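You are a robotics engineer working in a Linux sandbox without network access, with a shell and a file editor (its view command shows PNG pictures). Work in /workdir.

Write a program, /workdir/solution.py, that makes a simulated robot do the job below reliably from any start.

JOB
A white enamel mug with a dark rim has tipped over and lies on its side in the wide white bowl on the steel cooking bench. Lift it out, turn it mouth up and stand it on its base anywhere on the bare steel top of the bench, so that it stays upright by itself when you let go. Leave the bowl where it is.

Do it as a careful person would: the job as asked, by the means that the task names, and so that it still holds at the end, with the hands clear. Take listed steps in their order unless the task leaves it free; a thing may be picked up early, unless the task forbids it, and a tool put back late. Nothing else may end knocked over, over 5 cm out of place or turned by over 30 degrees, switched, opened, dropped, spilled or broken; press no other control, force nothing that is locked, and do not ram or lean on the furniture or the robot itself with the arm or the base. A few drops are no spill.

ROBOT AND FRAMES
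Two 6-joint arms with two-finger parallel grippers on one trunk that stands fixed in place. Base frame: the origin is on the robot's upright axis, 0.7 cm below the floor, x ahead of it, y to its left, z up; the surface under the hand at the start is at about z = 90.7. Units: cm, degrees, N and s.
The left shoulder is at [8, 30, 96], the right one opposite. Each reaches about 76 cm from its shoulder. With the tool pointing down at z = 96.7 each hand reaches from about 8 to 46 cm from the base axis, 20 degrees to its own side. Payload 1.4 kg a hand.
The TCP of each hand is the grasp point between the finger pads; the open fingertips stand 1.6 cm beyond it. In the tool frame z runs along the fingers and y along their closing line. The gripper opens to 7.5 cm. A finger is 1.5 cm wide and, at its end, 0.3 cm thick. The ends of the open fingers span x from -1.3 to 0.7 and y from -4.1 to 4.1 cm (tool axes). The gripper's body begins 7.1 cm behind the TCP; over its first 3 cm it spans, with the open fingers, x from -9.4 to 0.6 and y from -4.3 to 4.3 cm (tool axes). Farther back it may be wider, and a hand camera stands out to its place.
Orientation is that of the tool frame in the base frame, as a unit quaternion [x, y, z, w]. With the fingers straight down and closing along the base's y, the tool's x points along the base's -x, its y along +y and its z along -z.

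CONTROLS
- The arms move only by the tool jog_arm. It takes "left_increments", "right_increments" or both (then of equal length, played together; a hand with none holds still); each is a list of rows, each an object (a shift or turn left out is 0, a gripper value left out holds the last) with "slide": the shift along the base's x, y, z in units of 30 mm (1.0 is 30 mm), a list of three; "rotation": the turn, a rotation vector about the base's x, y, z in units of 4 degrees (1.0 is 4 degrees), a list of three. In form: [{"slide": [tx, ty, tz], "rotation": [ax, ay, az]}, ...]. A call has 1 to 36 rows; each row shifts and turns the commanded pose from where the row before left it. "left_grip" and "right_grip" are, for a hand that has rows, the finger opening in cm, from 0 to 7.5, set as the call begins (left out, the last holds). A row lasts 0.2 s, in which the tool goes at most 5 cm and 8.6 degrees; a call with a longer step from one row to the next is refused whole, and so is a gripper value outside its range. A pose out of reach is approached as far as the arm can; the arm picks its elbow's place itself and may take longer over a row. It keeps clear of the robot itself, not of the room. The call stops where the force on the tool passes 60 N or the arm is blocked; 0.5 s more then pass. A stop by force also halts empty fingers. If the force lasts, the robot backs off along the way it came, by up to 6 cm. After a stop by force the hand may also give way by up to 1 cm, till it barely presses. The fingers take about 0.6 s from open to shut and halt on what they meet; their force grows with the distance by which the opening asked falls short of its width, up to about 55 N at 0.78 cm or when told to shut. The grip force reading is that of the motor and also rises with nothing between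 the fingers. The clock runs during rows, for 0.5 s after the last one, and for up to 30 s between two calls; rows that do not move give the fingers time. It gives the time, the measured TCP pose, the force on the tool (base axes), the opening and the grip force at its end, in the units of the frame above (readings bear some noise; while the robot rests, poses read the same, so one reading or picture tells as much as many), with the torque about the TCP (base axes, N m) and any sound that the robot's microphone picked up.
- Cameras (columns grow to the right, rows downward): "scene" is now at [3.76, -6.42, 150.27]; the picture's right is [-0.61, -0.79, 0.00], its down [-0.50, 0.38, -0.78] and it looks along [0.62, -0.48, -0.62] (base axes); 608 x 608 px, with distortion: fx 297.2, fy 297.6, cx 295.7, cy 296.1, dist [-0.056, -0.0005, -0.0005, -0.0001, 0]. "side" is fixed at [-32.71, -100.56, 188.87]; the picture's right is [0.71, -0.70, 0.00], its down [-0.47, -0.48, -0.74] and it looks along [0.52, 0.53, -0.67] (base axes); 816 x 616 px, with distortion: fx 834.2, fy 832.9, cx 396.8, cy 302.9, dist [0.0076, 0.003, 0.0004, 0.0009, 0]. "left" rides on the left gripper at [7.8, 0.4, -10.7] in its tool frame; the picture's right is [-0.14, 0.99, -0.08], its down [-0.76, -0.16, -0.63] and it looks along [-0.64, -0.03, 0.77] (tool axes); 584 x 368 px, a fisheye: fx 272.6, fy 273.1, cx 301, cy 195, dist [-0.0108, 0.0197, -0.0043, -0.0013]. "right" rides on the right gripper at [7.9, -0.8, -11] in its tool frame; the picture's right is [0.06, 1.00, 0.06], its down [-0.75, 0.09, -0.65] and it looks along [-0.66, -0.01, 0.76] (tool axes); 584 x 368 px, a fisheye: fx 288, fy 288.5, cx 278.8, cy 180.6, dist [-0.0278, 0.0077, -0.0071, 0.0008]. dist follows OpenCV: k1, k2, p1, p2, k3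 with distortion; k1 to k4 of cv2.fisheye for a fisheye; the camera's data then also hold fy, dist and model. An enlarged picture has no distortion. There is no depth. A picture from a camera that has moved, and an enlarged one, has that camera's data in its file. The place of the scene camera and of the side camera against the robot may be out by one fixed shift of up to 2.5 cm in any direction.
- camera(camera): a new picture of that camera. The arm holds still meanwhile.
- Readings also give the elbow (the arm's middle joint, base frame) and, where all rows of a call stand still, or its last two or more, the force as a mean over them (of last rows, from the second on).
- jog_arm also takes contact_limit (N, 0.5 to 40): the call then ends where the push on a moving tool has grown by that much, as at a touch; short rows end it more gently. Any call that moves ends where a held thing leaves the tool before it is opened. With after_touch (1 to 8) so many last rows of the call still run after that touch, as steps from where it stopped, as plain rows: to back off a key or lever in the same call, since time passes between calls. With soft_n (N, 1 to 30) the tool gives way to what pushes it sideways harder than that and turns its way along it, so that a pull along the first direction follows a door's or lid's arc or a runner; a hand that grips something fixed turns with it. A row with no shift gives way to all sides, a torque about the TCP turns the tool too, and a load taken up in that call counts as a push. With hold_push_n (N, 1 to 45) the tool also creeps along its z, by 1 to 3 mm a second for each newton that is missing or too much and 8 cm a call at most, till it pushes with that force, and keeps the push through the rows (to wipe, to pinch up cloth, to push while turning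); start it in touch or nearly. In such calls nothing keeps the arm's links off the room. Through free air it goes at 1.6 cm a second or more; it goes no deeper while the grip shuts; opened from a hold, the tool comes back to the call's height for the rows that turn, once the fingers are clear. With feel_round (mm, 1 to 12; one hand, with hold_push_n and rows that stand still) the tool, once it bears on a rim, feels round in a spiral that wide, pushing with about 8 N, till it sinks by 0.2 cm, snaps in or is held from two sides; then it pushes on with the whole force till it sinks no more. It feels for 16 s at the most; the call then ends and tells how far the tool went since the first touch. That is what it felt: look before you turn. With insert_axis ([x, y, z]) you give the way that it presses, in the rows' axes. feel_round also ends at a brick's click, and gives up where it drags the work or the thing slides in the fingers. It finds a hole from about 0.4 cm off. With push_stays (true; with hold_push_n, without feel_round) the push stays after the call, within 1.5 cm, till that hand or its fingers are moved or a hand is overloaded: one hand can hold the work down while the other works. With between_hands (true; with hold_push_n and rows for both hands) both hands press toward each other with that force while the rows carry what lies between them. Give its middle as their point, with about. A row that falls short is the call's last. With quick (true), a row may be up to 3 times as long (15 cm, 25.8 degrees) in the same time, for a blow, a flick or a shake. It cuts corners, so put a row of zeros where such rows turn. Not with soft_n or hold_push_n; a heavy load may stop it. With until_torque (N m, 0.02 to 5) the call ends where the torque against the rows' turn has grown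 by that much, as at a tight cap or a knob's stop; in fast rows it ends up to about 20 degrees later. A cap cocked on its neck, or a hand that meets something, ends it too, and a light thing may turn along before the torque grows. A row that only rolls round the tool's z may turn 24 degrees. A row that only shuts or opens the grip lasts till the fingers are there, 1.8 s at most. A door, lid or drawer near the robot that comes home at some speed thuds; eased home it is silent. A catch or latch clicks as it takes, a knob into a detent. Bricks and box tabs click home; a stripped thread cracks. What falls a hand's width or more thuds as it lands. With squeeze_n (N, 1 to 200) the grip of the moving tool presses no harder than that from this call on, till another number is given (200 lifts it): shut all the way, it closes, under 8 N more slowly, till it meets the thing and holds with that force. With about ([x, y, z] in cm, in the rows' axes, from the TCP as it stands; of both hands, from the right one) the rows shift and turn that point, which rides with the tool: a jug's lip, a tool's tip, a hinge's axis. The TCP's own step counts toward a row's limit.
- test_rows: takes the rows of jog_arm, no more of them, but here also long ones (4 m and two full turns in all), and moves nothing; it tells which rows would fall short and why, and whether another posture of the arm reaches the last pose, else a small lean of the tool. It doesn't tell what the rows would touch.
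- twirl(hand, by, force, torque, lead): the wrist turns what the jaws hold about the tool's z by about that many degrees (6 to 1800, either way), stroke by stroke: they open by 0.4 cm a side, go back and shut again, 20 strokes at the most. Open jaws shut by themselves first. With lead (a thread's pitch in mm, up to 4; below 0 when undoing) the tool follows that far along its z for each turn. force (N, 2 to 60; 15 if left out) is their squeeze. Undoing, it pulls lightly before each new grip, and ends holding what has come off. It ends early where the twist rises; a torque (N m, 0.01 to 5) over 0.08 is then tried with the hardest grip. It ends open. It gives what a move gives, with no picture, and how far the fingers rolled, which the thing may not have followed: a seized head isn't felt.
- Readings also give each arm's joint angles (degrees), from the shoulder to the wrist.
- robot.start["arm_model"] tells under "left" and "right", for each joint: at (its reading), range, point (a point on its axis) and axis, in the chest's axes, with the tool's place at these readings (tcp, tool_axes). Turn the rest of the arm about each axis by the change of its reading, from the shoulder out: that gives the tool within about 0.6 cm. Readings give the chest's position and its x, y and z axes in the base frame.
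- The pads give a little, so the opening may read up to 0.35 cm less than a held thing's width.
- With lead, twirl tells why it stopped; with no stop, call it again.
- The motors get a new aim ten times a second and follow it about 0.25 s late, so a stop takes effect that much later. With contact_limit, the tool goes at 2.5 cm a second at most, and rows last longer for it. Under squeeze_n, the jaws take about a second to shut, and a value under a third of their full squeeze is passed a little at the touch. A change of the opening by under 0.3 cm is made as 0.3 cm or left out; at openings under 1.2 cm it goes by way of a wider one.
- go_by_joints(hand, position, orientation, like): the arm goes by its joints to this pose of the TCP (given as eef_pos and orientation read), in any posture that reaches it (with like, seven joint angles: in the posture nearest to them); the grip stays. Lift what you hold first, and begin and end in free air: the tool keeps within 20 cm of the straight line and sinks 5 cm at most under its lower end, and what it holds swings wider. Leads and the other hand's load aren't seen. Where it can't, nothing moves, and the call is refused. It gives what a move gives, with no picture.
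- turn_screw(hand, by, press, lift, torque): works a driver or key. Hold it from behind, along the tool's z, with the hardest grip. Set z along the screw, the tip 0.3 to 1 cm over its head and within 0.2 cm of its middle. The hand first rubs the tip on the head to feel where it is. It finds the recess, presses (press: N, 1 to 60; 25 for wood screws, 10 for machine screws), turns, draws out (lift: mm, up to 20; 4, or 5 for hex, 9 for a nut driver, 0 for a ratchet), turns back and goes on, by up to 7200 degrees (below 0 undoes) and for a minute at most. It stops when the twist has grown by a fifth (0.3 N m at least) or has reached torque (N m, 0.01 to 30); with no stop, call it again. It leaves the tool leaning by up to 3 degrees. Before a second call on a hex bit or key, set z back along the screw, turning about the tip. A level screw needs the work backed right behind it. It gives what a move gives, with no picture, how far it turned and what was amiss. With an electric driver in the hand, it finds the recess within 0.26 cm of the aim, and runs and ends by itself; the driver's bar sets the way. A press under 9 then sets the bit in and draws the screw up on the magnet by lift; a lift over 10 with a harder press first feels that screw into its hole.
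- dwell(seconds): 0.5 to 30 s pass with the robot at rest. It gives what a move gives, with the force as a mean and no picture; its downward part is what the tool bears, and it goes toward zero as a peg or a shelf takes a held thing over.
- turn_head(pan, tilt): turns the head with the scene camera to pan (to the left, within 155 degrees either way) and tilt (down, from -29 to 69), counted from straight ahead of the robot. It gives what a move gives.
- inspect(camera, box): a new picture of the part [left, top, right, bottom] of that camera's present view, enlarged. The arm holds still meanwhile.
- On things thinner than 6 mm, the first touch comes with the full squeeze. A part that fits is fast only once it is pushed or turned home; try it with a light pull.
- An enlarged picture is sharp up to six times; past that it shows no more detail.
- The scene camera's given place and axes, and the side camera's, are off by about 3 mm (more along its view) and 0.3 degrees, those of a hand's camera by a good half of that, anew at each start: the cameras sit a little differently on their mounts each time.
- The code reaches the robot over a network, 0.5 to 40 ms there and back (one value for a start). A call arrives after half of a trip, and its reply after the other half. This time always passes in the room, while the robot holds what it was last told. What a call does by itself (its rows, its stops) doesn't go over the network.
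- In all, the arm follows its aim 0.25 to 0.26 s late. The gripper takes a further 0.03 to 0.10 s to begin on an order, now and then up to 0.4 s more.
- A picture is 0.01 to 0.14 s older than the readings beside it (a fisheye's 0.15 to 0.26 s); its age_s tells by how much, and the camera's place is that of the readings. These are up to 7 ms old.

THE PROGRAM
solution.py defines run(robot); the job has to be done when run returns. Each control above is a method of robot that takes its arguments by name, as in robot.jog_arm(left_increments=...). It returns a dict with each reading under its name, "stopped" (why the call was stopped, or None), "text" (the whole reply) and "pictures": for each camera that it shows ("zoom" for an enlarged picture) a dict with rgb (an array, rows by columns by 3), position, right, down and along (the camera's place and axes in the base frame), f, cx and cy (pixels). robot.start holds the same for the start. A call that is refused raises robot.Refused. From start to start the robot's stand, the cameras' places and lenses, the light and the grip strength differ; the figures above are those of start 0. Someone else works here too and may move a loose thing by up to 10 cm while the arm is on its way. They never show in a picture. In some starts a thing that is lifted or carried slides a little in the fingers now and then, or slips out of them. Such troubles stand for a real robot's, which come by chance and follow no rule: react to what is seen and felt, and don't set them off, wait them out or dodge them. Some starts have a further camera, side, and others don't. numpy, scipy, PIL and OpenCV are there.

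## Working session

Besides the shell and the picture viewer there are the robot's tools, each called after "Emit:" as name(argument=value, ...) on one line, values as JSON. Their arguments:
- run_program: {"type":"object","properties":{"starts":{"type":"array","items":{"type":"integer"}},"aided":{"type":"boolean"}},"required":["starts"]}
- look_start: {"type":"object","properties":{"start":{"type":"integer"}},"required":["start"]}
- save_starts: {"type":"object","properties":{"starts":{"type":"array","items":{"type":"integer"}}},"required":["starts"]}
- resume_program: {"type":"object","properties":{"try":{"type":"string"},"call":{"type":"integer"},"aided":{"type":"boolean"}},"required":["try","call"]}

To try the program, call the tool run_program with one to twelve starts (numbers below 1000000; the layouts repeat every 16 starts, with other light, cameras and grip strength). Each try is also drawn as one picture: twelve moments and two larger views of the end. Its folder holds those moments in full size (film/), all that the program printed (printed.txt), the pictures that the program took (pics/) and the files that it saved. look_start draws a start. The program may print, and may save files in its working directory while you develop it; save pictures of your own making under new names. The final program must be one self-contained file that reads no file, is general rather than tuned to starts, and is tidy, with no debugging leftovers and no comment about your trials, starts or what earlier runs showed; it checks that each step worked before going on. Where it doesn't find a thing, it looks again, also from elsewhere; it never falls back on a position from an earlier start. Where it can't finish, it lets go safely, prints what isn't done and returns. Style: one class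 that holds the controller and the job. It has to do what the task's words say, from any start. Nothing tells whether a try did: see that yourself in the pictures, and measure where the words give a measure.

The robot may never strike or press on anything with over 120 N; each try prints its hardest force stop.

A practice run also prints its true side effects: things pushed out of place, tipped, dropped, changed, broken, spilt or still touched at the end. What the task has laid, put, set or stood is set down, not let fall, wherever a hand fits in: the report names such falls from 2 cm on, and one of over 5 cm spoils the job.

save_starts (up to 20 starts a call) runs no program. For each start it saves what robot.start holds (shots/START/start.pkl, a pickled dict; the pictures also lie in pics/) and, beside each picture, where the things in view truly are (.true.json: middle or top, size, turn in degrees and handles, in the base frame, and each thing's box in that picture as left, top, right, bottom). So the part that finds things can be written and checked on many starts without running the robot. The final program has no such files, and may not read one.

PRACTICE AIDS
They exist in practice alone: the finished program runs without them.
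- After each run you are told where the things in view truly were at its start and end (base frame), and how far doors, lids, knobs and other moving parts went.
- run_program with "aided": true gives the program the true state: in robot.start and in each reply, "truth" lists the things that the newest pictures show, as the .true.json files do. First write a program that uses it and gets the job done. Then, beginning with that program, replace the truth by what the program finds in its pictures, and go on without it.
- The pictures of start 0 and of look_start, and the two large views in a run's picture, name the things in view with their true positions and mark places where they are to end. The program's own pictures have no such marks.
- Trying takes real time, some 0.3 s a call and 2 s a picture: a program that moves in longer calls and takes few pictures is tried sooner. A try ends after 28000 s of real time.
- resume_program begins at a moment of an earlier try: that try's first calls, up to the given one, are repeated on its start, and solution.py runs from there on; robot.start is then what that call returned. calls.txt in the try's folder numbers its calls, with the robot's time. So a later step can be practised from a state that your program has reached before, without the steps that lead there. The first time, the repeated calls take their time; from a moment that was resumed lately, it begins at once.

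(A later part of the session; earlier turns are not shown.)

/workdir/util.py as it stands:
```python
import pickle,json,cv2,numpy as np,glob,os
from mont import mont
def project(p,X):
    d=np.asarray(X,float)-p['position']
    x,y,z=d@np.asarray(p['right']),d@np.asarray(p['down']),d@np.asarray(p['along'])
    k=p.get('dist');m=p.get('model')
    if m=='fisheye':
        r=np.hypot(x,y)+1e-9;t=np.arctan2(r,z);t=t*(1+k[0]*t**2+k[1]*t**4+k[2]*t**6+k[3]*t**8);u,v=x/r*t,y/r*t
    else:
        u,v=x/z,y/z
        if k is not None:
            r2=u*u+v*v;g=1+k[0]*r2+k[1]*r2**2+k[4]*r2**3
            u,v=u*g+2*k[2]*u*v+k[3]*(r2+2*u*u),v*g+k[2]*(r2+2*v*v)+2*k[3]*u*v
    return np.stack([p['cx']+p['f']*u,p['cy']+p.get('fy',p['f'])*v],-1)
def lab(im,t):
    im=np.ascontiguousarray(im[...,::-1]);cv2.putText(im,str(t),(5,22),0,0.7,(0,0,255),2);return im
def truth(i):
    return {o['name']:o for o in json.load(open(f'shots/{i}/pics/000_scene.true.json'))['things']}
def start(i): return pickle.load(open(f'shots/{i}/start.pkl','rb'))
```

View /workdir/tmp/top.png

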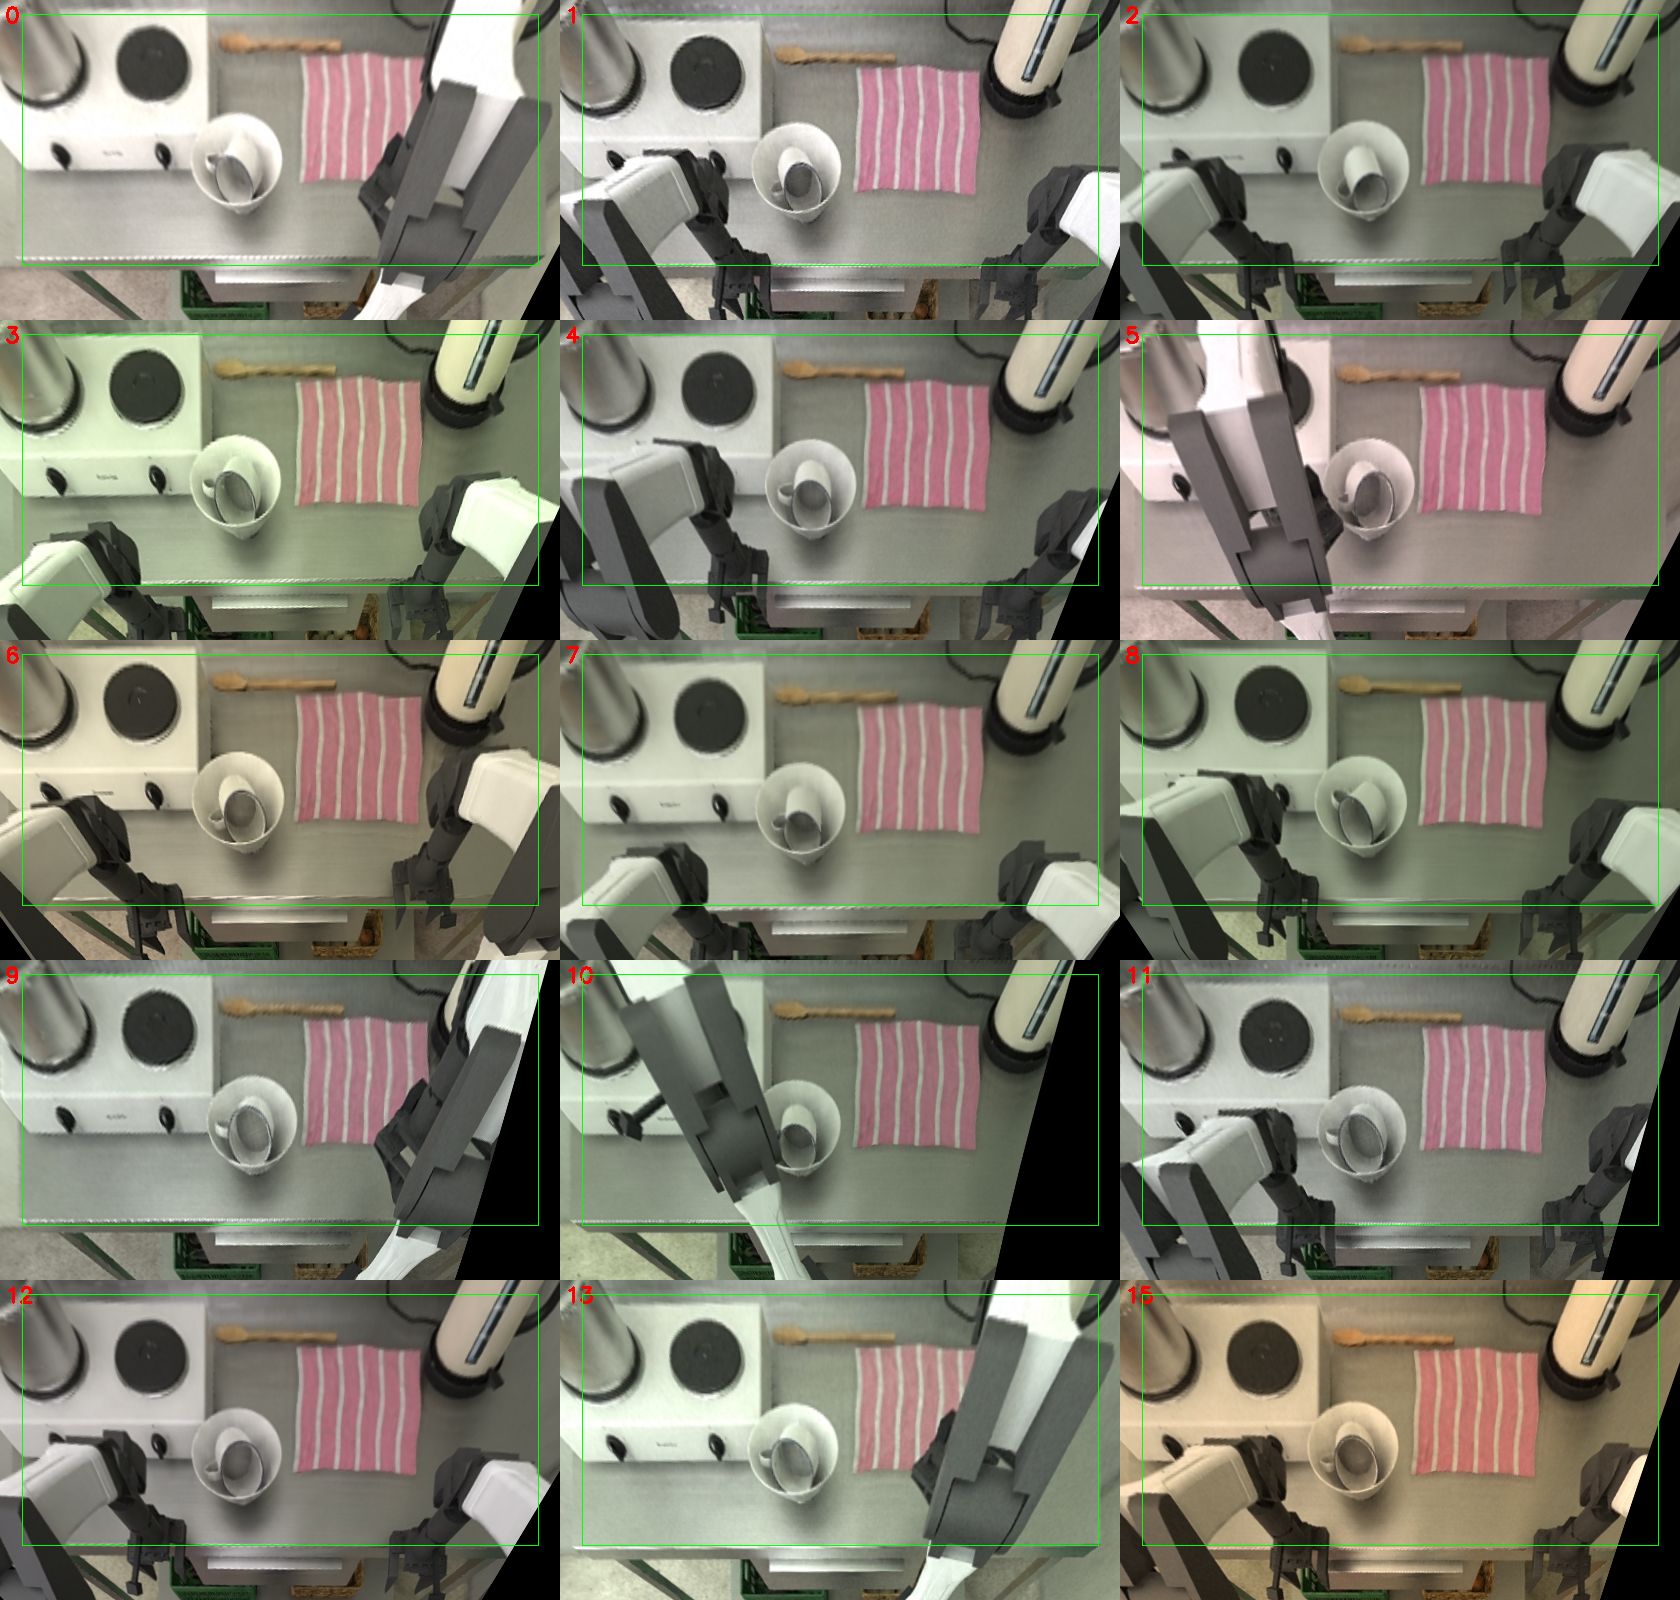

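```bash
cd /workdir && cat > kin.py <<'E'
import numpy as np, pickle, cv2
from scipy.spatial.transform import Rotation as Rot
UP=np.array([0,0,1.])
def unit(v): return v/np.linalg.norm(v,axis=-1,keepdims=True)
LO=np.array([-148,-88,16,-88,-88,-118.]);HI=np.array([148,118,175,88,88,118.])
def fk(base,q):
    az,a,b,c,s,r=np.radians(q)
    rad=np.array([np.cos(az),np.sin(az),0])
    pf=a+b-np.radians(103.74);pu=a+b+c-np.pi/2
    R=(Rot.from_euler('z',az)*Rot.from_euler('YXZ',[np.pi/2+pu,s,r])).as_matrix()
    p=base+rad*(2+26.4*np.sin(a)+25.23*np.cos(pf)+7.39*np.cos(pu))+UP*(26.4*np.cos(a)-25.23*np.sin(pf)-7.39*np.sin(pu))
    return p+R@[4.38,0,16.64],R
def ik(base,p,R):
    w=p-R@[4.38,0,16.64]-base
    az=np.arctan2(w[1],w[0]);M=Rot.from_euler('z',-az).as_matrix()@R
    b=np.arctan2(M[0,2],M[2,2])%(2*np.pi);s=-np.arcsin(M[1,2]);r=np.arctan2(M[1,0],M[1,1]);pu=b-np.pi/2
    x=np.hypot(w[0],w[1])-2-7.39*np.cos(pu);z=w[2]+7.39*np.sin(pu)
    c=(x*x+z*z-26.4**2-25.23**2)/(2*26.4*25.23)
    bend=np.arccos(np.clip(c,-1,1))
    a=np.arctan2(x,z)-np.arctan2(25.23*np.sin(bend),26.4+25.23*np.cos(bend))
    e=bend+np.radians(13.74)
    return np.degrees([az,a,e,b-a-e,s,r])
def mugpose(o):
    """rim centre, axis, handle dir, radius, height from a truth entry"""
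    c=np.array(o['centre']);sz=np.array(o['size']);ya=np.radians(o['yaw']);t=np.radians(o['tilt']);h=np.array(o['handles'][0])-c
    best=None
    for el in np.radians(np.arange(-89,89,.25)):
        x=np.array([np.cos(ya)*np.cos(el),np.sin(ya)*np.cos(el),np.sin(el)])
        u=unit(UP-x*x[2]);v=np.cross(u,x);k=np.cos(t)/u[2]
        if abs(k)>1: continue
        for sg in(1,-1):
            z=k*u+sg*np.sqrt(1-k*k)*v;y=np.cross(z,x)
            ext=abs(x[2])*sz[0]+abs(y[2])*sz[1]+abs(z[2])*sz[2]
            e=(ext-(o['foot_top_z'][1]-o['foot_top_z'][0]))**2+np.sum((x*.487*sz[0]+z*.125*sz[2]-h)**2)
            if best is None or e<best[0]: best=(e,x,z)
    e,x,z=best
    return c-x*(sz[0]-sz[1])/2+z*sz[2]/2,z,x,sz[1]/2,sz[2],e
E
python3 - <<'E'
from util import *;from kin import *
np.set_printoptions(precision=2,suppress=True,linewidth=200)
for i in range(16):
    if i==14: continue
    s=start(i);t=truth(i)
    c,a,x,r,h,e=mugpose(t['enamel mug'])
    print(i,c,a,x,r,h,round(e,3),c-t['noodle bowl']['centre'])
    if i<2:
      for hnd,b in(('left',[6,30,96.]),('right',[6,-30,96.])):
        q=ik(np.array(b),np.array(s[hnd+'_eef_pos']),Rot.from_quat(s[hnd+'_orientation']).as_matrix());print(q,s[hnd+'_joint angles'],fk(np.array(b),q)[0])
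E
cat > exp1.py <<'E'
class Log:
    def __init__(s,robot): s.r=robot;s.L=[('start',{},robot.start)];s.start=robot.start;s.Refused=robot.Refused
    def __getattr__(s,n):
        def f(**k):
            o=getattr(s.r,n)(**k);s.L.append((n,k,o));return o
        return f
def run(robot):
    robot=Log(robot)
    try: job(robot)
    finally: pickle.dump(robot.L,open('log.pkl','wb'))
def job(robot):
    np.set_printoptions(precision=2,suppress=True,linewidth=200)
    S=dict(robot.start)
    tr=S['truth'];tr=tr['things'] if isinstance(tr,dict) else tr
    T={o['name']:o for o in tr}
    c,a,hx,r,h,_=mugpose(T['enamel mug'])
    H='left' if c[1]>0 else 'right';base=np.array([6,30 if H=='left' else -30,96.])
    bt=T['cooking bench top'];ya=np.radians(bt['yaw']);ex=np.array([np.cos(ya),np.sin(ya),0]);ey=np.cross(UP,ex);o=np.array(bt['top'])-31.3*ey
    pose=lambda:(np.array(S[H+'_eef_pos']),Rot.from_quat(S[H+'_orientation']).as_matrix())
    cmd=list(pose())
    def follow(P,grip=None,**k):
        rows=[];p0,R0=cmd
        for p,R in P:
            rows.append({'slide':((p-p0)/3).tolist(),'rotation':(Rot.from_matrix(R@R0.T).as_rotvec(degrees=True)/4).tolist()});p0,R0=p,R
        if grip is not None:k[H+'_grip']=grip
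        for i in range(0,len(rows),36):
            S.update(robot.jog_arm(**{H+'_increments':rows[i:i+36]},**k))
        cmd[:]=p0,R0
        p,R=pose();print('t',S['time_s'],'err',p-p0,Rot.from_matrix(R@R0.T).as_rotvec(degrees=True),'dq',ik(base,p,R)-ik(base,p0,R0),S[H+'_wrist_force'],S[H+'_finger_gap'],S[H+'_gripper_force'],S['stopped'],list(S['pictures']))
    def line(p,R,v=2,**k):
        p0,R0=cmd;w=Rot.from_matrix(R@R0.T).as_rotvec();n=int(max(np.linalg.norm(p-p0)/v,np.degrees(np.linalg.norm(w))/5))+1
        follow([(p0+(p-p0)*t,Rot.from_rotvec(w*t).as_matrix()@R0) for t in np.arange(1,n+1)/n],**k)
    def zoom(X,w=60):
        pic=S0;d=X-pic['position'];u=pic['cx']+pic['f']*(d@pic['right'])/(d@pic['along']);v=pic['cy']+pic['f']*(d@pic['down'])/(d@pic['along'])
        return robot.inspect(camera='scene',box=[int(u-w),int(v-w),int(u+w),int(v+w)])
    p,R=pose();line(np.array([p[0],p[1],112]),R)
    d=c-[0,0,150]
    S.update(robot.turn_head(pan=float(np.degrees(np.arctan2(d[1],d[0]))),tilt=45))
    S0=robot.camera(camera='scene')['pictures']['scene']
    z_=zoom(c)
    tr=z_['truth'];tr=tr['things'] if isinstance(tr,dict) else tr
    T.update({o['name']:o for o in tr})
    c,a,hx,r,h,_=mugpose(T['enamel mug'])
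    top=unit(UP-a*a[2]);best=None
    for al in (20,30,40,50):
      for sg in(1,-1):
        y=sg*top;t=np.cross(y,-a);A=np.radians(al)
        z=-a*np.cos(A)-t*np.sin(A);Rg=np.stack([np.cross(y,z),y,z],1);pg=c+top*(r-.4)-a*1.3+t*(0.3+1.0*np.tan(A-.3)-.9*np.sin(A))
        qg=ik(base,pg,Rg);mg=min((qg-LO).min(),(HI-qg).min())
        for u in np.arange(-40,30,2.):
            if abs(u-(np.array(T['noodle bowl']['centre'])-o)@ex)<19: continue
            for psi in range(-180,180,10):
                m=o+u*ex+9*ey+UP*h
                Q=Rot.from_euler('z',psi,degrees=True).as_matrix()@Rot.align_vectors([UP],[a])[0].as_matrix()
                pp=m+Q@(pg-c);Rp=Q@Rg;qp=ik(base,pp,Rp);q2=ik(base,pp+UP*12,Rp)
                mp=min((qp-LO).min(),(HI-qp).min(),(q2-LO).min(),(HI-q2).min())
                sc=min(mg,mp,20)-.1*al-.05*abs(u+8)-.05*abs(qp[4])-.03*abs(qp[5]-qg[5])-.05*abs(qg[4])
                if best is None or sc>best[0]: best=(sc,al,sg,u,pg,Rg,pp,Rp,qg,qp)
    sc,al,sg,u,pg,Rg,pp,Rp,qg,qp=best;print(H,sc,al,sg,u,qg,qp)
    ap=unit(Rg[:,2]-a)
    line(pg-ap*11+UP*6,Rg,grip=7.5);robot.camera(camera=H);zoom(c)
    line(pg-ap*10,Rg);robot.camera(camera=H)
    line(pg-ap*5,Rg,grip=3.5);robot.camera(camera=H);zoom(c)
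    line(pg,Rg,v=.7);robot.camera(camera=H);zoom(c)
    line(pg,Rg,grip=0);robot.camera(camera=H);zoom(c)
    line(pg+UP*11,Rg,v=1);robot.camera(camera=H);zoom(c+UP*11)
    line(pp+UP*12,Rp);robot.camera(camera=H);zoom(pp+UP*10)
    line(pp+UP*2,Rp);robot.camera(camera=H);zoom(pp)
    for k in range(7): line(pp+UP*(1.5-.5*k),Rp)
    line(cmd[0],Rp,grip=3.5);robot.camera(camera=H)
    line(pp+UP*9,Rp,v=1);robot.camera(camera=H);zoom(pp)
E
cat kin.py exp1.py > solution.py
```

```text
0 [ 49.81 -38.87  97.46] [-0.39  0.87  0.29] [0.92 0.35 0.18] 4.15 7.7 0.026 [-1.49  3.03  2.46]
[-0.2  26.56 93.55 59.77  0.34  0.25] [0.2, 26.7, 0.0, 93.4, 59.8, 89.6, -0.3] [39.68 29.8  88.46]
[-58.92   0.5  103.19  75.89  -0.02 -58.58] [-58.9, 0.5, 0.0, 103.2, 75.8, 90.0, -58.7] [ 15.89 -53.64  98.37]
1 [61.83 15.66 96.65] [-0.89 -0.34  0.29] [-0.34  0.94  0.04] 4.1 7.6 0.007 [-3.17 -1.34  2.35]
[-0.02 26.55 93.4  59.59 -0.34  0.32] [0.0, 26.6, 0.0, 93.3, 59.6, 90.3, -0.3] [39.84 30.11 88.51]
[-0.17 26.6  93.57 59.71  0.34 -0.4 ] [-0.2, 26.8, 0.0, 93.4, 59.8, 90.3, -0.4] [ 39.69 -30.23  88.43]
2 [58.5   6.33 96.1 ] [-0.95 -0.29  0.07] [-0.29  0.96  0.04] 4.0 7.4 0.002 [-3.2  -1.07  1.4 ]
3 [67.5  8.4 97.9] [-0.92  0.2   0.34] [0.27 0.95 0.17] 4.3 8.0 0.025 [-3.4  0.7  3. ]
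4 [58.84 16.02 96.02] [-0.95 -0.12  0.28] [-0.07  0.98  0.17] 4.25 7.9 0.026 [-3.46 -0.48  2.62]
5 [36.12 52.23 98.37] [-0.29 -0.88  0.37] [-0.92  0.37  0.15] 4.35 8.1 0.009 [-1.18 -3.37  3.27]
6 [58.86  7.55 97.77] [-0.92 -0.22  0.33] [-0.21  0.97  0.08] 4.25 8.0 0.012 [-3.34 -0.95  2.87]
7 [67.54 10.21 96.75] [-0.99  0.03  0.14] [0.03 1.   0.05] 4.0 7.5 0.009 [-3.36  0.01  1.65]
8 [58.47 14.61 97.16] [-0.87  0.4   0.29] [0.47 0.85 0.23] 4.05 7.6 0.004 [-3.13  1.31  2.26]
9 [ 46.93 -38.8   98.66] [-0.54  0.71  0.45] [0.82 0.57 0.09] 4.5 8.4 0.016 [-2.27  3.    4.06]
10 [26.31 57.26 95.54] [-0.62 -0.74  0.28] [-0.75  0.65  0.06] 4.05 7.5 0.025 [-2.09 -2.54  2.24]
11 [58.37 16.66 97.49] [-0.89  0.07  0.45] [0.12 0.99 0.09] 4.65 8.6 0.03 [-3.83  0.06  4.09]
12 [56.71 10.19 98.9 ] [-0.85 -0.34  0.41] [-0.34  0.94  0.07] 4.5 8.4 0.021 [-3.39 -1.51  3.7 ]
13 [ 48.19 -37.09  96.94] [-0.55  0.75  0.37] [0.82 0.57 0.06] 4.4 8.2 0.011 [-2.31  2.81  3.44]
15 [58.91 15.6  98.61] [-0.91 -0.15  0.39] [-0.14  0.99  0.06] 4.4 8.2 0.037 [-3.49 -0.7   3.51]
```

Emit:
run_program(starts=[0,3], aided=true)

```text
start 0: the program ran to its end; ended at 30 s after 39 calls; force stops 0; side effects: noodle bowl tipped; noodle bowl was pushed out of place; noodle bowl was to be left alone; the hand isn't clear of enamel mug; picture: runs/002_start0/film.png
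truly, at the start (base frame, cm): enamel mug middle [52.7, -41.7, 96.6], turned 21.0 degrees; cooking bench top top [56.6, -61.6, 90.7], turned -139.0 degrees; dish cloth middle [42.3, -75.8, 90.8], its own corners [[44.0, -53.7, 90.8], [21.1, -73.4, 90.9], [40.6, -96.8, 90.8], [63.4, -77.0, 90.8]], 100% lying open; cooking bench drawer middle [46.3, -49.9, 76.8], slid to 0.0 (shut 0.0, open 49.5); noodle bowl middle [51.3, -41.9, 95.0], turned -64.0 degrees; moringa sprig middle [48.0, 68.1, 94.0], turned -48.0 degrees; moringa sprig middle [46.4, 71.7, 94.5], turned -48.0 degrees; arm of the folding stand middle [37.1, 72.2, 82.1], turned to 108.6 degrees (shut 0.0, open 130.0); grey folding stand middle [32.2, 71.3, 77.7], turned -80.0 degrees; kettle switch middle [20.8, -97.7, 94.5], turned to 0.0 degrees (shut 0.0, open 14.0)
truly, at the end (base frame, cm): enamel mug middle [27.2, -65.6, 95.9], turned -90.0 degrees; cooking bench top top [56.6, -61.6, 90.7], turned -139.0 degrees; noodle bowl middle [32.1, -64.5, 96.0], turned -107.0 degrees; dish cloth middle [42.7, -76.4, 90.9], its own corners [[43.5, -54.3, 90.8], [21.5, -74.6, 91.0], [41.5, -97.5, 90.8], [63.7, -77.0, 90.9]], 100% lying open; cooking bench drawer middle [46.3, -49.9, 76.8], slid to 0.0 (shut 0.0, open 49.5); moringa sprig middle [48.0, 68.1, 94.0], turned -48.0 degrees; wooden spoon middle [68.7, -75.3, 91.5], turned 41.0 degrees; kettle switch middle [20.8, -97.7, 94.5], turned to 0.0 degrees (shut 0.0, open 14.0); kettle base middle [31.4, -101.3, 91.9], turned -139.0 degrees; moringa sprig middle [46.4, 71.7, 94.5], turned -48.0 degrees; right hot plate heat dial middle [68.2, -34.7, 95.1], turned to 210.0 degrees (shut 210.0, open 0.0); arm of the folding stand middle [37.1, 72.2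, 82.1], turned to 108.6 degrees (shut 0.0, open 130.0); grey folding stand middle [32.2, 71.3, 77.7], turned -80.0 degrees; kettle middle [29.0, -103.4, 102.1], turned -139.0 degrees
truly, parts that move: cooking bench drawer slides from 0 (shut) to 495 (open) mm: 0 at the start, 0 to 0 on the way, 0 at the end; arm of the folding stand turns from 0 (shut) to 130 (open) degrees: 108.6 at the start, 108.6 to 108.6 on the way, 108.6 at the end; kettle switch turns from 0 (shut) to 14 (open) degrees: 0 at the start, 0 to 0 on the way, 0 at the end; right hot plate heat dial turns from 210 (shut) to 0 (open) degrees: 210 at the start, 210 to 210 on the way, 210 at the end; left hot plate heat dial turns from 210 (shut) to 0 (open) degrees: 210 at the start, 210 to 210 on the way, 210 at the end; kettle lid turns from 0 (shut) to 82 (open) degrees: -0 at the start, -0 to -0 on the way, -0 at the end
527774513503 40 -1 12.0 [ -0.88   5.64 135.31 -36.87  23.05 -73.27] [-46.29  -9.13 121.4   27.73  -0.3   -0.35]
t 7.3 err [ 0.14 -0.01 -8.3 ] [ 0.35 -0.11  0.08] dq [ -0.18   8.57  14.23 -22.82  -0.34   0.28] [-2.4, -1.1, 1.7] 7.51 0.0 None []
t 8.7 err [ 0.13  0.19 -7.98] [ 0.34 -0.86 -0.06] dq [  0.35  16.74   9.73 -27.21   0.37   0.28] [0.3, 1.3, 3.2] 7.51 0.1 None []
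t 9.8 err [ 0.61  0.36 -5.72] [-0.52 -6.08  0.1 ] dq [  0.7   16.5    7.61 -30.68   0.82  -1.19] [-4.1, 1.8, 4.9] 3.54 1.6 None []
t 12.0 err [ 0.98  0.56 -4.68] [-1.49 -7.45  0.59] dq [  0.93  15.29   5.21 -28.55   0.58  -1.47] [-2.0, 2.6, 5.3] 3.54 2.2 None []
t 13.0 err [ 0.6   0.51 -7.76] [-0.04 -2.12  0.81] dq [  0.6   17.24   5.47 -24.86  -0.2   -0.07] [-0.6, 1.6, 0.0] 1.13 55.2 None []
t 16.0 err [ -1.48   0.74 -14.87] [ 3.17 10.82  1.38] dq [  0.19   9.51  16.68 -14.35  -2.15   2.62] [-0.2, 0.9, -9.0] 1.13 54.7 None []
t 20.6 err [ 2.   -0.4  -6.18] [-3.94 -5.89  2.15] dq [  0.95  -4.65  21.94 -24.22  -1.89   0.15] [1.7, 1.0, 2.1] 1.1 54.7 None []
t 22.3 err [ 4.42 -4.86  2.22] [-18.83 -15.19   1.19] dq [  0.21  -0.73  11.13 -34.5    0.49  -2.23] [-2.6, 3.1, 17.8] 1.1 55.6 None []
t 23.1 err [ 4.61 -5.21  2.62] [-19.88 -15.79   1.07] dq [  0.16  -0.3   10.84 -35.83   0.7   -2.41] [-2.2, 4.7, 18.5] 1.1 55.1 None []
t 23.9 err [ 4.83 -5.37  3.03] [-20.65 -16.26   1.03] dq [  0.35  -0.01  10.4  -36.56   1.    -2.47] [-1.8, 3.8, 17.9] 1.1 55.3 None []
t 24.6 err [ 4.95 -5.68  3.44] [-21.51 -16.64   1.34] dq [  0.12   0.37   9.92 -37.34   0.72  -3.  ] [-2.4, 3.1, 17.9] 1.1 55.2 None []
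t 25.3 err [ 5.16 -5.88  3.76] [-22.18 -17.19   1.4 ] dq [  0.14   0.79   9.59 -38.3    0.71  -3.08] [-3.3, 3.3, 18.6] 1.1 54.9 None []
t 26.0 err [ 5.31 -5.95  4.07] [-22.81 -17.7    1.3 ] dq [  0.32   0.94   9.47 -39.15   0.96  -3.01] [-2.7, 3.4, 17.7] 1.1 54.4 None []
t 26.8 err [ 5.53 -6.21  4.25] [-23.33 -18.05   1.5 ] dq [  0.23   1.68   9.01 -40.03   0.76  -3.25] [-2.2, 3.1, 17.7] 1.13 55.0 None []
t 27.5 err [ 5.83 -6.21  4.39] [-23.72 -18.36   1.73] dq [  0.59   2.19   8.72 -40.75   0.92  -3.3 ] [-2.7, 3.4, 18.5] 1.16 55.0 None []
t 28.4 err [ 3.86 -4.23 -1.56] [-15.43 -10.31   2.11] dq [  0.61   4.63  11.55 -34.45   1.02  -3.47] [-1.1, 2.2, 8.1] 3.71 8.4 None []
t 30.1 err [  2.76  -3.45 -11.31] [-12.33  -7.21   0.74] dq [  0.67   2.36  32.38 -48.65   2.25  -2.52] [-0.3, 1.0, 0.5] 3.51 0.6 stopped in row 4 (right hand): the held thing left the tool; the commanded pose is now the measured one []

start 3: the program ran to its end; ended at 30 s after 39 calls; force stops 0; side effects: noodle bowl tipped; noodle bowl was pushed out of place; enamel mug is still touched; noodle bowl was to be left alone; picture: runs/002_start3/film.png
truly, at the start (base frame, cm): enamel mug middle [71.6, 9.1, 96.8], turned 74.0 degrees; cooking bench top top [88.6, -1.7, 90.7], turned -96.0 degrees; noodle bowl middle [70.9, 7.7, 94.9], turned -5.0 degrees; right hot plate heat dial middle [78.7, 25.9, 95.0], turned to 210.0 degrees (shut 210.0, open 0.0)
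truly, at the end (base frame, cm): enamel mug middle [74.2, 3.4, 95.4], turned 78.0 degrees; cooking bench top top [88.6, -1.7, 90.7], turned -96.0 degrees; noodle bowl middle [79.0, -0.1, 96.0], turned 11.0 degrees; cooking bench drawer middle [73.0, -0.1, 76.7], slid to 0.0 (shut 0.0, open 49.5); right hot plate heat dial middle [78.7, 25.9, 95.0], turned to 210.0 degrees (shut 210.0, open 0.0); dish cloth middle [87.8, -21.8, 90.7], its own corners [[74.0, -4.5, 90.7], [70.7, -34.5, 90.8], [100.8, -38.4, 90.7], [104.0, -8.2, 90.7]], 100% lying open; wooden spoon middle [106.8, -3.4, 91.4], turned 84.0 degrees; hot plate middle [93.9, 36.0, 94.9], turned -96.0 degrees
truly, parts that move: right hot plate heat dial turns from 210 (shut) to 0 (open) degrees: 210 at the start, 210 to 210 on the way, 210 at the end; cooking bench drawer slides from 0 (shut) to 495 (open) mm: 0 at the start, 0 to 0 on the way, 0 at the end; left hot plate heat dial turns from 210 (shut) to 0 (open) degrees: 210 at the start, 210 to 210 on the way, 210 at the end
 -0.11 -16.55  54.12 -37.22  -0.11  -0.11] [6.4, -0.8, 2.2] 7.49 0.0 None []
left -8.039439917768783 20 1 12.0 [-19.37  43.06  74.12  -7.87  13.54  87.59] [-31.73  69.71  13.74  81.14  12.91  39.02]
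t 9.5 err [ -0.38   0.26 -11.47] [-0.15  0.43 -0.08] dq [  0.24   6.62  18.2  -24.49   0.4   -0.16] [-7.6, 1.4, -0.3] 7.49 0.0 None []
t 10.8 err [ -0.     0.07 -10.6 ] [-0.51 -0.61 -0.07] dq [  0.15  11.49  11.06 -23.33   0.3   -0.21] [0.0, 1.3, 2.8] 7.49 0.1 None []
t 11.9 err [ 0.63 -0.01 -7.35] [-1.87 -6.55 -0.35] dq [  0.32   9.6    9.61 -25.89   0.55   0.53] [-6.9, 2.9, 4.1] 3.51 1.5 None []
t 14.1 err [ 1.02  0.04 -5.72] [-2.45 -8.65 -0.16] dq [  0.41   8.22   8.07 -25.11   0.41   0.67] [-7.4, 2.5, 4.9] 3.54 1.9 None []
t 15.0 err [ 1.07  0.02 -5.27] [-2.46 -9.68 -0.2 ] dq [  0.4    8.12   8.13 -25.96   0.37   1.01] [-4.6, 0.9, 4.1] 1.43 57.6 None []
t 18.0 err [ -0.24   0.42 -13.6 ] [ 0.85  1.83 -0.16] dq [  0.37   1.62  26.58 -26.09   0.43   0.38] [-2.2, 2.0, -3.2] 1.43 57.7 None []
t 19.5 err [ 0.79 12.32 -7.17] [  1.45 -53.9  -19.  ] dq [  6.06   1.99   7.01 -51.43  -7.22  35.44] [-8.6, 3.4, 0.6] 1.43 57.5 None []
t 21.3 err [ 3.35 12.63 -0.77] [  0.83 -64.71 -16.59] dq [  6.94 -10.93  36.53 -78.7   -8.13  36.8 ] [-2.2, 1.8, 4.7] 1.43 57.9 None []
t 22.0 err [ 3.36 12.56 -0.36] [  0.85 -65.07 -16.51] dq [  6.85 -11.29  37.06 -79.21  -8.29  36.83] [1.5, 0.4, 6.1] 1.43 57.6 None []
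t 22.7 err [ 3.4  12.56  0.04] [  0.97 -65.57 -16.66] dq [  6.86 -11.71  37.81 -79.95  -8.31  37.15] [-0.6, 0.5, 6.2] 1.43 57.8 None []
t 23.4 err [ 3.52 12.51  0.42] [  0.72 -66.09 -16.55] dq [  6.89 -11.84  38.15 -80.72  -8.19  37.11] [3.4, -2.0, 6.5] 1.43 58.3 None []
t 24.2 err [ 3.65 12.45  0.76] [  0.74 -66.67 -16.43] dq [  6.85 -11.87  38.4  -81.5   -8.33  37.2 ] [-0.6, 0.5, 6.3] 1.43 57.8 None []
t 24.9 err [ 3.79 12.34  1.09] [  0.59 -67.51 -16.43] dq [  6.83 -11.9   38.91 -82.79  -8.28  37.36] [-1.4, 2.4, 5.9] 1.43 57.7 None []
t 25.6 err [ 3.89 12.29  1.46] [  0.43 -67.9  -16.26] dq [  6.83 -11.97  39.04 -83.29  -8.28  37.27] [-0.7, 1.2, 7.3] 1.43 57.6 None []
t 26.3 err [ 4.06 12.26  1.74] [  0.63 -68.55 -16.64] dq [  6.88 -11.86  39.15 -83.97  -8.18  37.87] [1.9, -1.9, 7.4] 1.43 57.7 None []
t 27.2 err [ 2.28 12.87 -4.5 ] [  1.85 -57.74 -17.68] dq [  6.81 -10.31  40.97 -76.81  -7.94  36.05] [-3.5, 2.4, 5.0] 3.51 0.1 None []
t 29.9 err [  0.43  12.89 -10.16] [  2.56 -49.79 -19.05] dq [  6.31  -3.67  24.87 -59.51  -7.44  34.99] [-10.5, 4.0, -2.8] 3.54 0.1 None []
```

```bash
cd /workdir && ls runs/002_start0 runs/002_start0/pics; python3 - <<'E'
import pickle
L=pickle.load(open('runs/002_start0/log.pkl','rb'))
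for n,k,o in L[1:6]:
    print('##',n,[x for x in o]); print(o['text'][:1500] if n!='turn_head' else '')
print({k:(v if k!='rgb' else v.shape) for k,v in L[4][2]['pictures']['zoom'].items()},L[4][1])
E
```

```text
runs/002_start0:
calls.txt
film
film.png
log.pkl
pics
printed.txt
solution.py

runs/002_start0/pics:
000_left.json
000_left.png
000_right.json
000_right.png
000_scene.json
000_scene.png
000_side.json
000_side.png
003_scene.json
003_scene.png
004_zoom.json
004_zoom.png
006_right.json
006_right.png
007_zoom.json
007_zoom.png
010_right.json
010_right.png
012_right.json
012_right.png
013_zoom.json
013_zoom.png
015_right.json
015_right.png
016_zoom.json
016_zoom.png
018_right.json
018_right.png
019_zoom.json
019_zoom.png
022_right.json
022_right.png
023_zoom.json
023_zoom.png
025_right.json
025_right.png
026_zoom.json
026_zoom.png
029_right.json
029_right.png
030_zoom.json
030_zoom.png
040_right.json
040_right.png
042_right.json
042_right.png
043_zoom.json
043_zoom.png
## jog_arm ['stopped', 'text', 'time_s', 'left_eef_pos', 'left_orientation', 'left_wrist_force', 'left_ft_torque', 'left_finger_gap', 'left_gripper_force', 'left_joint angles', 'left_elbow', 'right_eef_pos', 'right_orientation', 'right_wrist_force', 'right_ft_torque', 'right_finger_gap', 'right_gripper_force', 'right_joint angles', 'right_elbow', 'right hand out of reach, approached as far as the arm can', "right joints allow a turn about the tool's z of", 'chest position', 'chest axes', 'head pan, tilt', 'truth', 'pictures']
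time_s: 1.2
left_eef_pos: [39.68, 29.78, 88.46]
left_orientation: [0.004, 1.0, -0.003, 0.001]
left_wrist_force: [-0.6, -0.6, -0.5]
left_ft_torque: [-0.03, -0.04, -0.03]
left_finger_gap: 7.51
left_gripper_force: 0.0
left_joint angles: [0.2, 26.7, 0.0, 93.4, 59.8, 89.6, -0.3]
left_elbow: [19.9, 29.91, 119.61]
right_eef_pos: [15.91, -53.57, 103.48]
right_orientation: [0.003, 1.0, -0.004, 0.003]
right_wrist_force: [-1.6, 3.5, -2.9]
right_ft_torque: [-0.05, -0.04, 0.0]
right_finger_gap: 7.51
right_gripper_force: 0.0
right_joint angles: [-58.8, 1.5, 0.0, 90.5, 87.5, 90.0, -58.5]
right_elbow: [7.39, -32.31, 122.41]
right hand out of reach, approached as far as the arm can: row 3 (row 3: joint 4 at its end (1 is at the shoulder); short by 0.7 cm and 0.0 degrees)
right joints allow a turn about the tool's z of: [190.0, -50.0]
chest position: [0.01, -0.0, 96.01]
chest axes: [[1.0, 0.0, 0.0], [0.0, 1.0, 0.0], [0.0, 0.0, 1.0]]
head pan, tilt: [-37.5, 38.6]
## turn_head ['stopped', 'text', 'time_s', 'left_eef_pos', 'left_orientation', 'left_wrist_force', 'left_ft_torque', 'left_finger_gap', 'left_gripper_force', 'left_joint angles', 'left_elbow', 'right_eef_pos', 'right_orientation', 'right_wrist_force', 'right_ft_torque', 'right_finger_gap', 'right_gripper_force', 'right_joint angles', 'right_elbow', 'chest position', 'chest axes', 'head pan, tilt', 'truth', 'pictures']

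## camera ['stopped', 'text', 'taken', 'truth', 'pictures']
taken
## inspect ['stopped', 'text', '5.04 times; it has an f, cx and cy of its own', 'truth', 'pictures']
5.04 times; it has an f, cx and cy of its own
## jog_arm ['stopped', 'text', 'time_s', 'left_eef_pos', 'left_orientation', 'left_wrist_force', 'left_ft_torque', 'left_finger_gap', 'left_gripper_force', 'left_joint angles', 'left_elbow', 'right_eef_pos', 'right_orientation', 'right_wrist_force', 'right_ft_torque', 'right_finger_gap', 'right_gripper_force', 'right_joint angles', 'right_elbow', "right joints allow a turn about the tool's z of", 'chest position', 'chest axes', 'head pan, tilt', 'truth', 'pictures']
time_s: 7.3
left_eef_pos: [39.68, 29.78, 88.46]
left_orientation: [0.004, 1.0, -0.003, 0.001]
left_wrist_force: [0.0, -0.2, 0.0]
left_ft_torque: [-0.05, 0.04, -0.01]
left_finger_gap: 7.51
left_gripper_force: 0.1
left_joint angles: [0.2, 26.7, 0.0, 93.4, 59.8, 89.6, -0.3]
left_elbow: [19.9, 29.91, 119.61]
right_eef_pos: [43.3, -33.59, 101.39]
right_orientation: [-0.356, 0.697, -0.487, 0.388]
right_wrist_force: [-2.4, -1.1, 1.7]
right_ft_torque: [0.05, 0.1, 0.07]
right_finger_gap: 7.51
right_gripper_force: 0.0
right_joint angles: [15.8, -10.2, 0.0, 147.3, -30.4, 129.0, -67.7]
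right_elbow: [3.39, -30.71, 122.01]
right joints allow a turn about the tool's z of: [190.0, -50.0]
chest position: [0.01, -0.0, 96.01]
chest axes: [[1.0, 0.0, 0.0], [0.0, 1.0, 0.0], [0.0, 0.0, 1.0]]
head pan, tilt: [-37.9, 44.9]
{'position': array([  3.21,  -6.09, 149.15]), 'right': array([-0.6148, -0.7887,  0.    ]), 'down': array([-0.5568,  0.434 , -0.7082]), 'along': array([ 0.5586, -0.4354, -0.706 ]), 'f': 1497.4, 'cx': 363.3, 'cy': 375.5, 'age_s': 0.038, 'rgb': (608, 608, 3)} {'camera': 'scene', 'box': [224, 222, 344, 342]}
```

View /workdir/runs/002_start0/film.png

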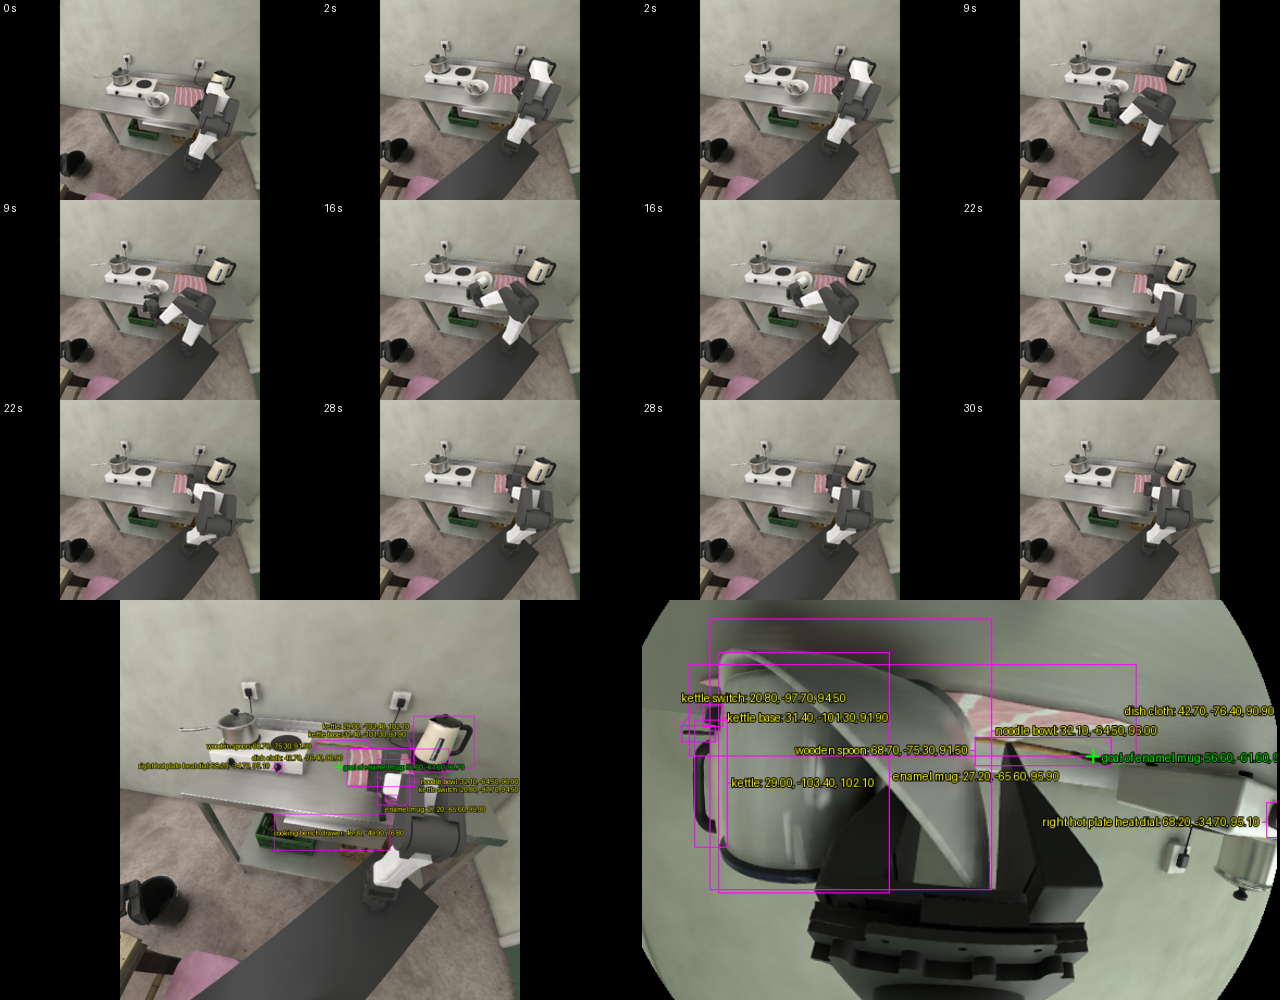

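```bash
cd /workdir && python3 - <<'E'
s=open('exp1.py').read()
s=s.replace("""    robot=Log(robot)
""","""    robot=Log(robot)
    global print
    import builtins;F=open('out.txt','w');print=lambda *a:builtins.print(*a,file=F,flush=True)
""")
s=s.replace("""S['stopped'],list(S['pictures']))
""","""S['stopped'],'OUT' if 'out of reach' in S['text'] else '')
        if S['stopped'] or 'out of reach' in S['text']: cmd[:]=pose()
    def joints(q,**k):
        q0=ik(base,*cmd);n=int(np.abs(q-q0).sum()/6)+2
        follow([fk(base,q0+(q-q0)*t) for t in np.arange(1,n+1)/n],**k)
""")
s=s.replace("p,R=pose();line(np.array([p[0],p[1],112]),R)","p,R=pose();line(np.array([p[0]-3*(p[2]<95),p[1],99]),R);q=ik(base,*cmd);joints(np.array([q[0],-35,125,30,0,0]))")
s=s.replace("line(pg-ap*11+UP*6,Rg,grip=7.5)","joints(ik(base,pg-ap*11+UP*6,Rg),grip=7.5)")
s=s.replace("(20,30,40,50)","(20,30,40,50,55)").replace("pp+UP*12,Rp)\n                mp","pp+UP*3,Rp)\n                mp").replace("+9*ey","+7*ey")
s=s.replace("sc=min(mg,mp,20)","sc=-100*(min(mg,mp)<0)+min(mg,mp,20)")
s=s.replace("line(pp+UP*12,Rp);","line(pp+UP*12-ey*5,Rp);").replace("line(pp+UP*9,Rp,v=1)","line(pp+UP*4-Rp[:,2]*5,Rp,v=1)")
open('exp1.py','w').write(s)
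E
cat kin.py exp1.py > solution.py
```

```text
(no output)
```

Emit:
run_program(starts=[0,3], aided=true)

```text
start 0: the program ran to its end; ended at 42 s after 41 calls; force stops 0; side effects: none; picture: runs/003_start0/film.png
truly, at the start (base frame, cm): enamel mug middle [52.7, -41.7, 96.6], turned 21.0 degrees; cooking bench top top [56.6, -61.6, 90.7], turned -139.0 degrees; dish cloth middle [42.3, -75.8, 90.8], its own corners [[44.0, -53.7, 90.8], [21.1, -73.4, 90.9], [40.6, -96.8, 90.8], [63.4, -77.0, 90.8]], 100% lying open; cooking bench drawer middle [46.3, -49.9, 76.8], slid to 0.0 (shut 0.0, open 49.5); noodle bowl middle [51.3, -41.9, 95.0], turned -64.0 degrees; moringa sprig middle [48.0, 68.1, 94.0], turned -48.0 degrees; moringa sprig middle [46.4, 71.7, 94.5], turned -48.0 degrees; arm of the folding stand middle [37.1, 72.2, 82.1], turned to 108.6 degrees (shut 0.0, open 130.0); grey folding stand middle [32.2, 71.3, 77.7], turned -80.0 degrees; kettle switch middle [20.8, -97.7, 94.5], turned to 0.0 degrees (shut 0.0, open 14.0)
truly, at the end (base frame, cm): enamel mug middle [33.1, -52.4, 94.6], turned -17.0 degrees; cooking bench top top [56.6, -61.6, 90.7], turned -139.0 degrees; noodle bowl middle [51.4, -42.1, 95.0], turned -64.0 degrees; dish cloth middle [42.3, -75.8, 90.8], its own corners [[44.0, -53.7, 90.8], [21.1, -73.4, 90.9], [40.6, -96.8, 90.8], [63.4, -77.0, 90.8]], 100% lying open; cooking bench drawer middle [46.3, -49.9, 76.8], slid to 0.0 (shut 0.0, open 49.5); moringa sprig middle [48.0, 68.1, 94.0], turned -48.0 degrees; moringa sprig middle [46.4, 71.7, 94.5], turned -48.0 degrees; arm of the folding stand middle [37.1, 72.2, 82.1], turned to 108.6 degrees (shut 0.0, open 130.0); grey folding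 stand middle [32.2, 71.3, 77.7], turned -80.0 degrees
truly, parts that move: cooking bench drawer slides from 0 (shut) to 495 (open) mm: 0 at the start, 0 to 0 on the way, 0 at the end; arm of the folding stand turns from 0 (shut) to 130 (open) degrees: 108.6 at the start, 108.6 to 108.6 on the way, 108.6 at the end; kettle switch turns from 0 (shut) to 14 (open) degrees: 0 at the start, 0 to 0 on the way, 0 at the end; right hot plate heat dial turns from 210 (shut) to 0 (open) degrees: 210 at the start, 210 to 210 on the way, 210 at the end; left hot plate heat dial turns from 210 (shut) to 0 (open) degrees: 210 at the start, 210 to 210 on the way, 210 at the end

start 3: the program ran to its end; ended at 44 s after 41 calls; force stops 0; side effects: none; picture: runs/003_start3/film.png
truly, at the start (base frame, cm): enamel mug middle [71.6, 9.1, 96.8], turned 74.0 degrees; cooking bench top top [88.6, -1.7, 90.7], turned -96.0 degrees; noodle bowl middle [70.9, 7.7, 94.9], turned -5.0 degrees; right hot plate heat dial middle [78.7, 25.9, 95.0], turned to 210.0 degrees (shut 210.0, open 0.0)
truly, at the end (base frame, cm): enamel mug middle [71.4, 9.0, 96.7], turned 79.0 degrees; cooking bench top top [88.6, -1.7, 90.7], turned -96.0 degrees; right hot plate heat dial middle [78.7, 25.9, 95.0], turned to 210.0 degrees (shut 210.0, open 0.0); left hot plate heat dial middle [80.9, 48.8, 95.0], turned to 210.0 degrees (shut 210.0, open 0.0); noodle bowl middle [71.1, 7.4, 94.9], turned -4.0 degrees; hot plate middle [93.9, 36.0, 94.9], turned -96.0 degrees; saucepan middle [92.1, 55.0, 104.0], turned 114.0 degrees; saucepan lid middle [95.5, 47.4, 110.7], turned 114.0 degrees; cooking bench drawer middle [73.0, -0.1, 76.7], slid to 0.0 (shut 0.0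, open 49.5)
truly, parts that move: right hot plate heat dial turns from 210 (shut) to 0 (open) degrees: 210 at the start, 210 to 210 on the way, 210 at the end; left hot plate heat dial turns from 210 (shut) to 0 (open) degrees: 210 at the start, 210 to 210 on the way, 210 at the end; cooking bench drawer slides from 0 (shut) to 495 (open) mm: 0 at the start, 0 to 0 on the way, 0 at the end
```

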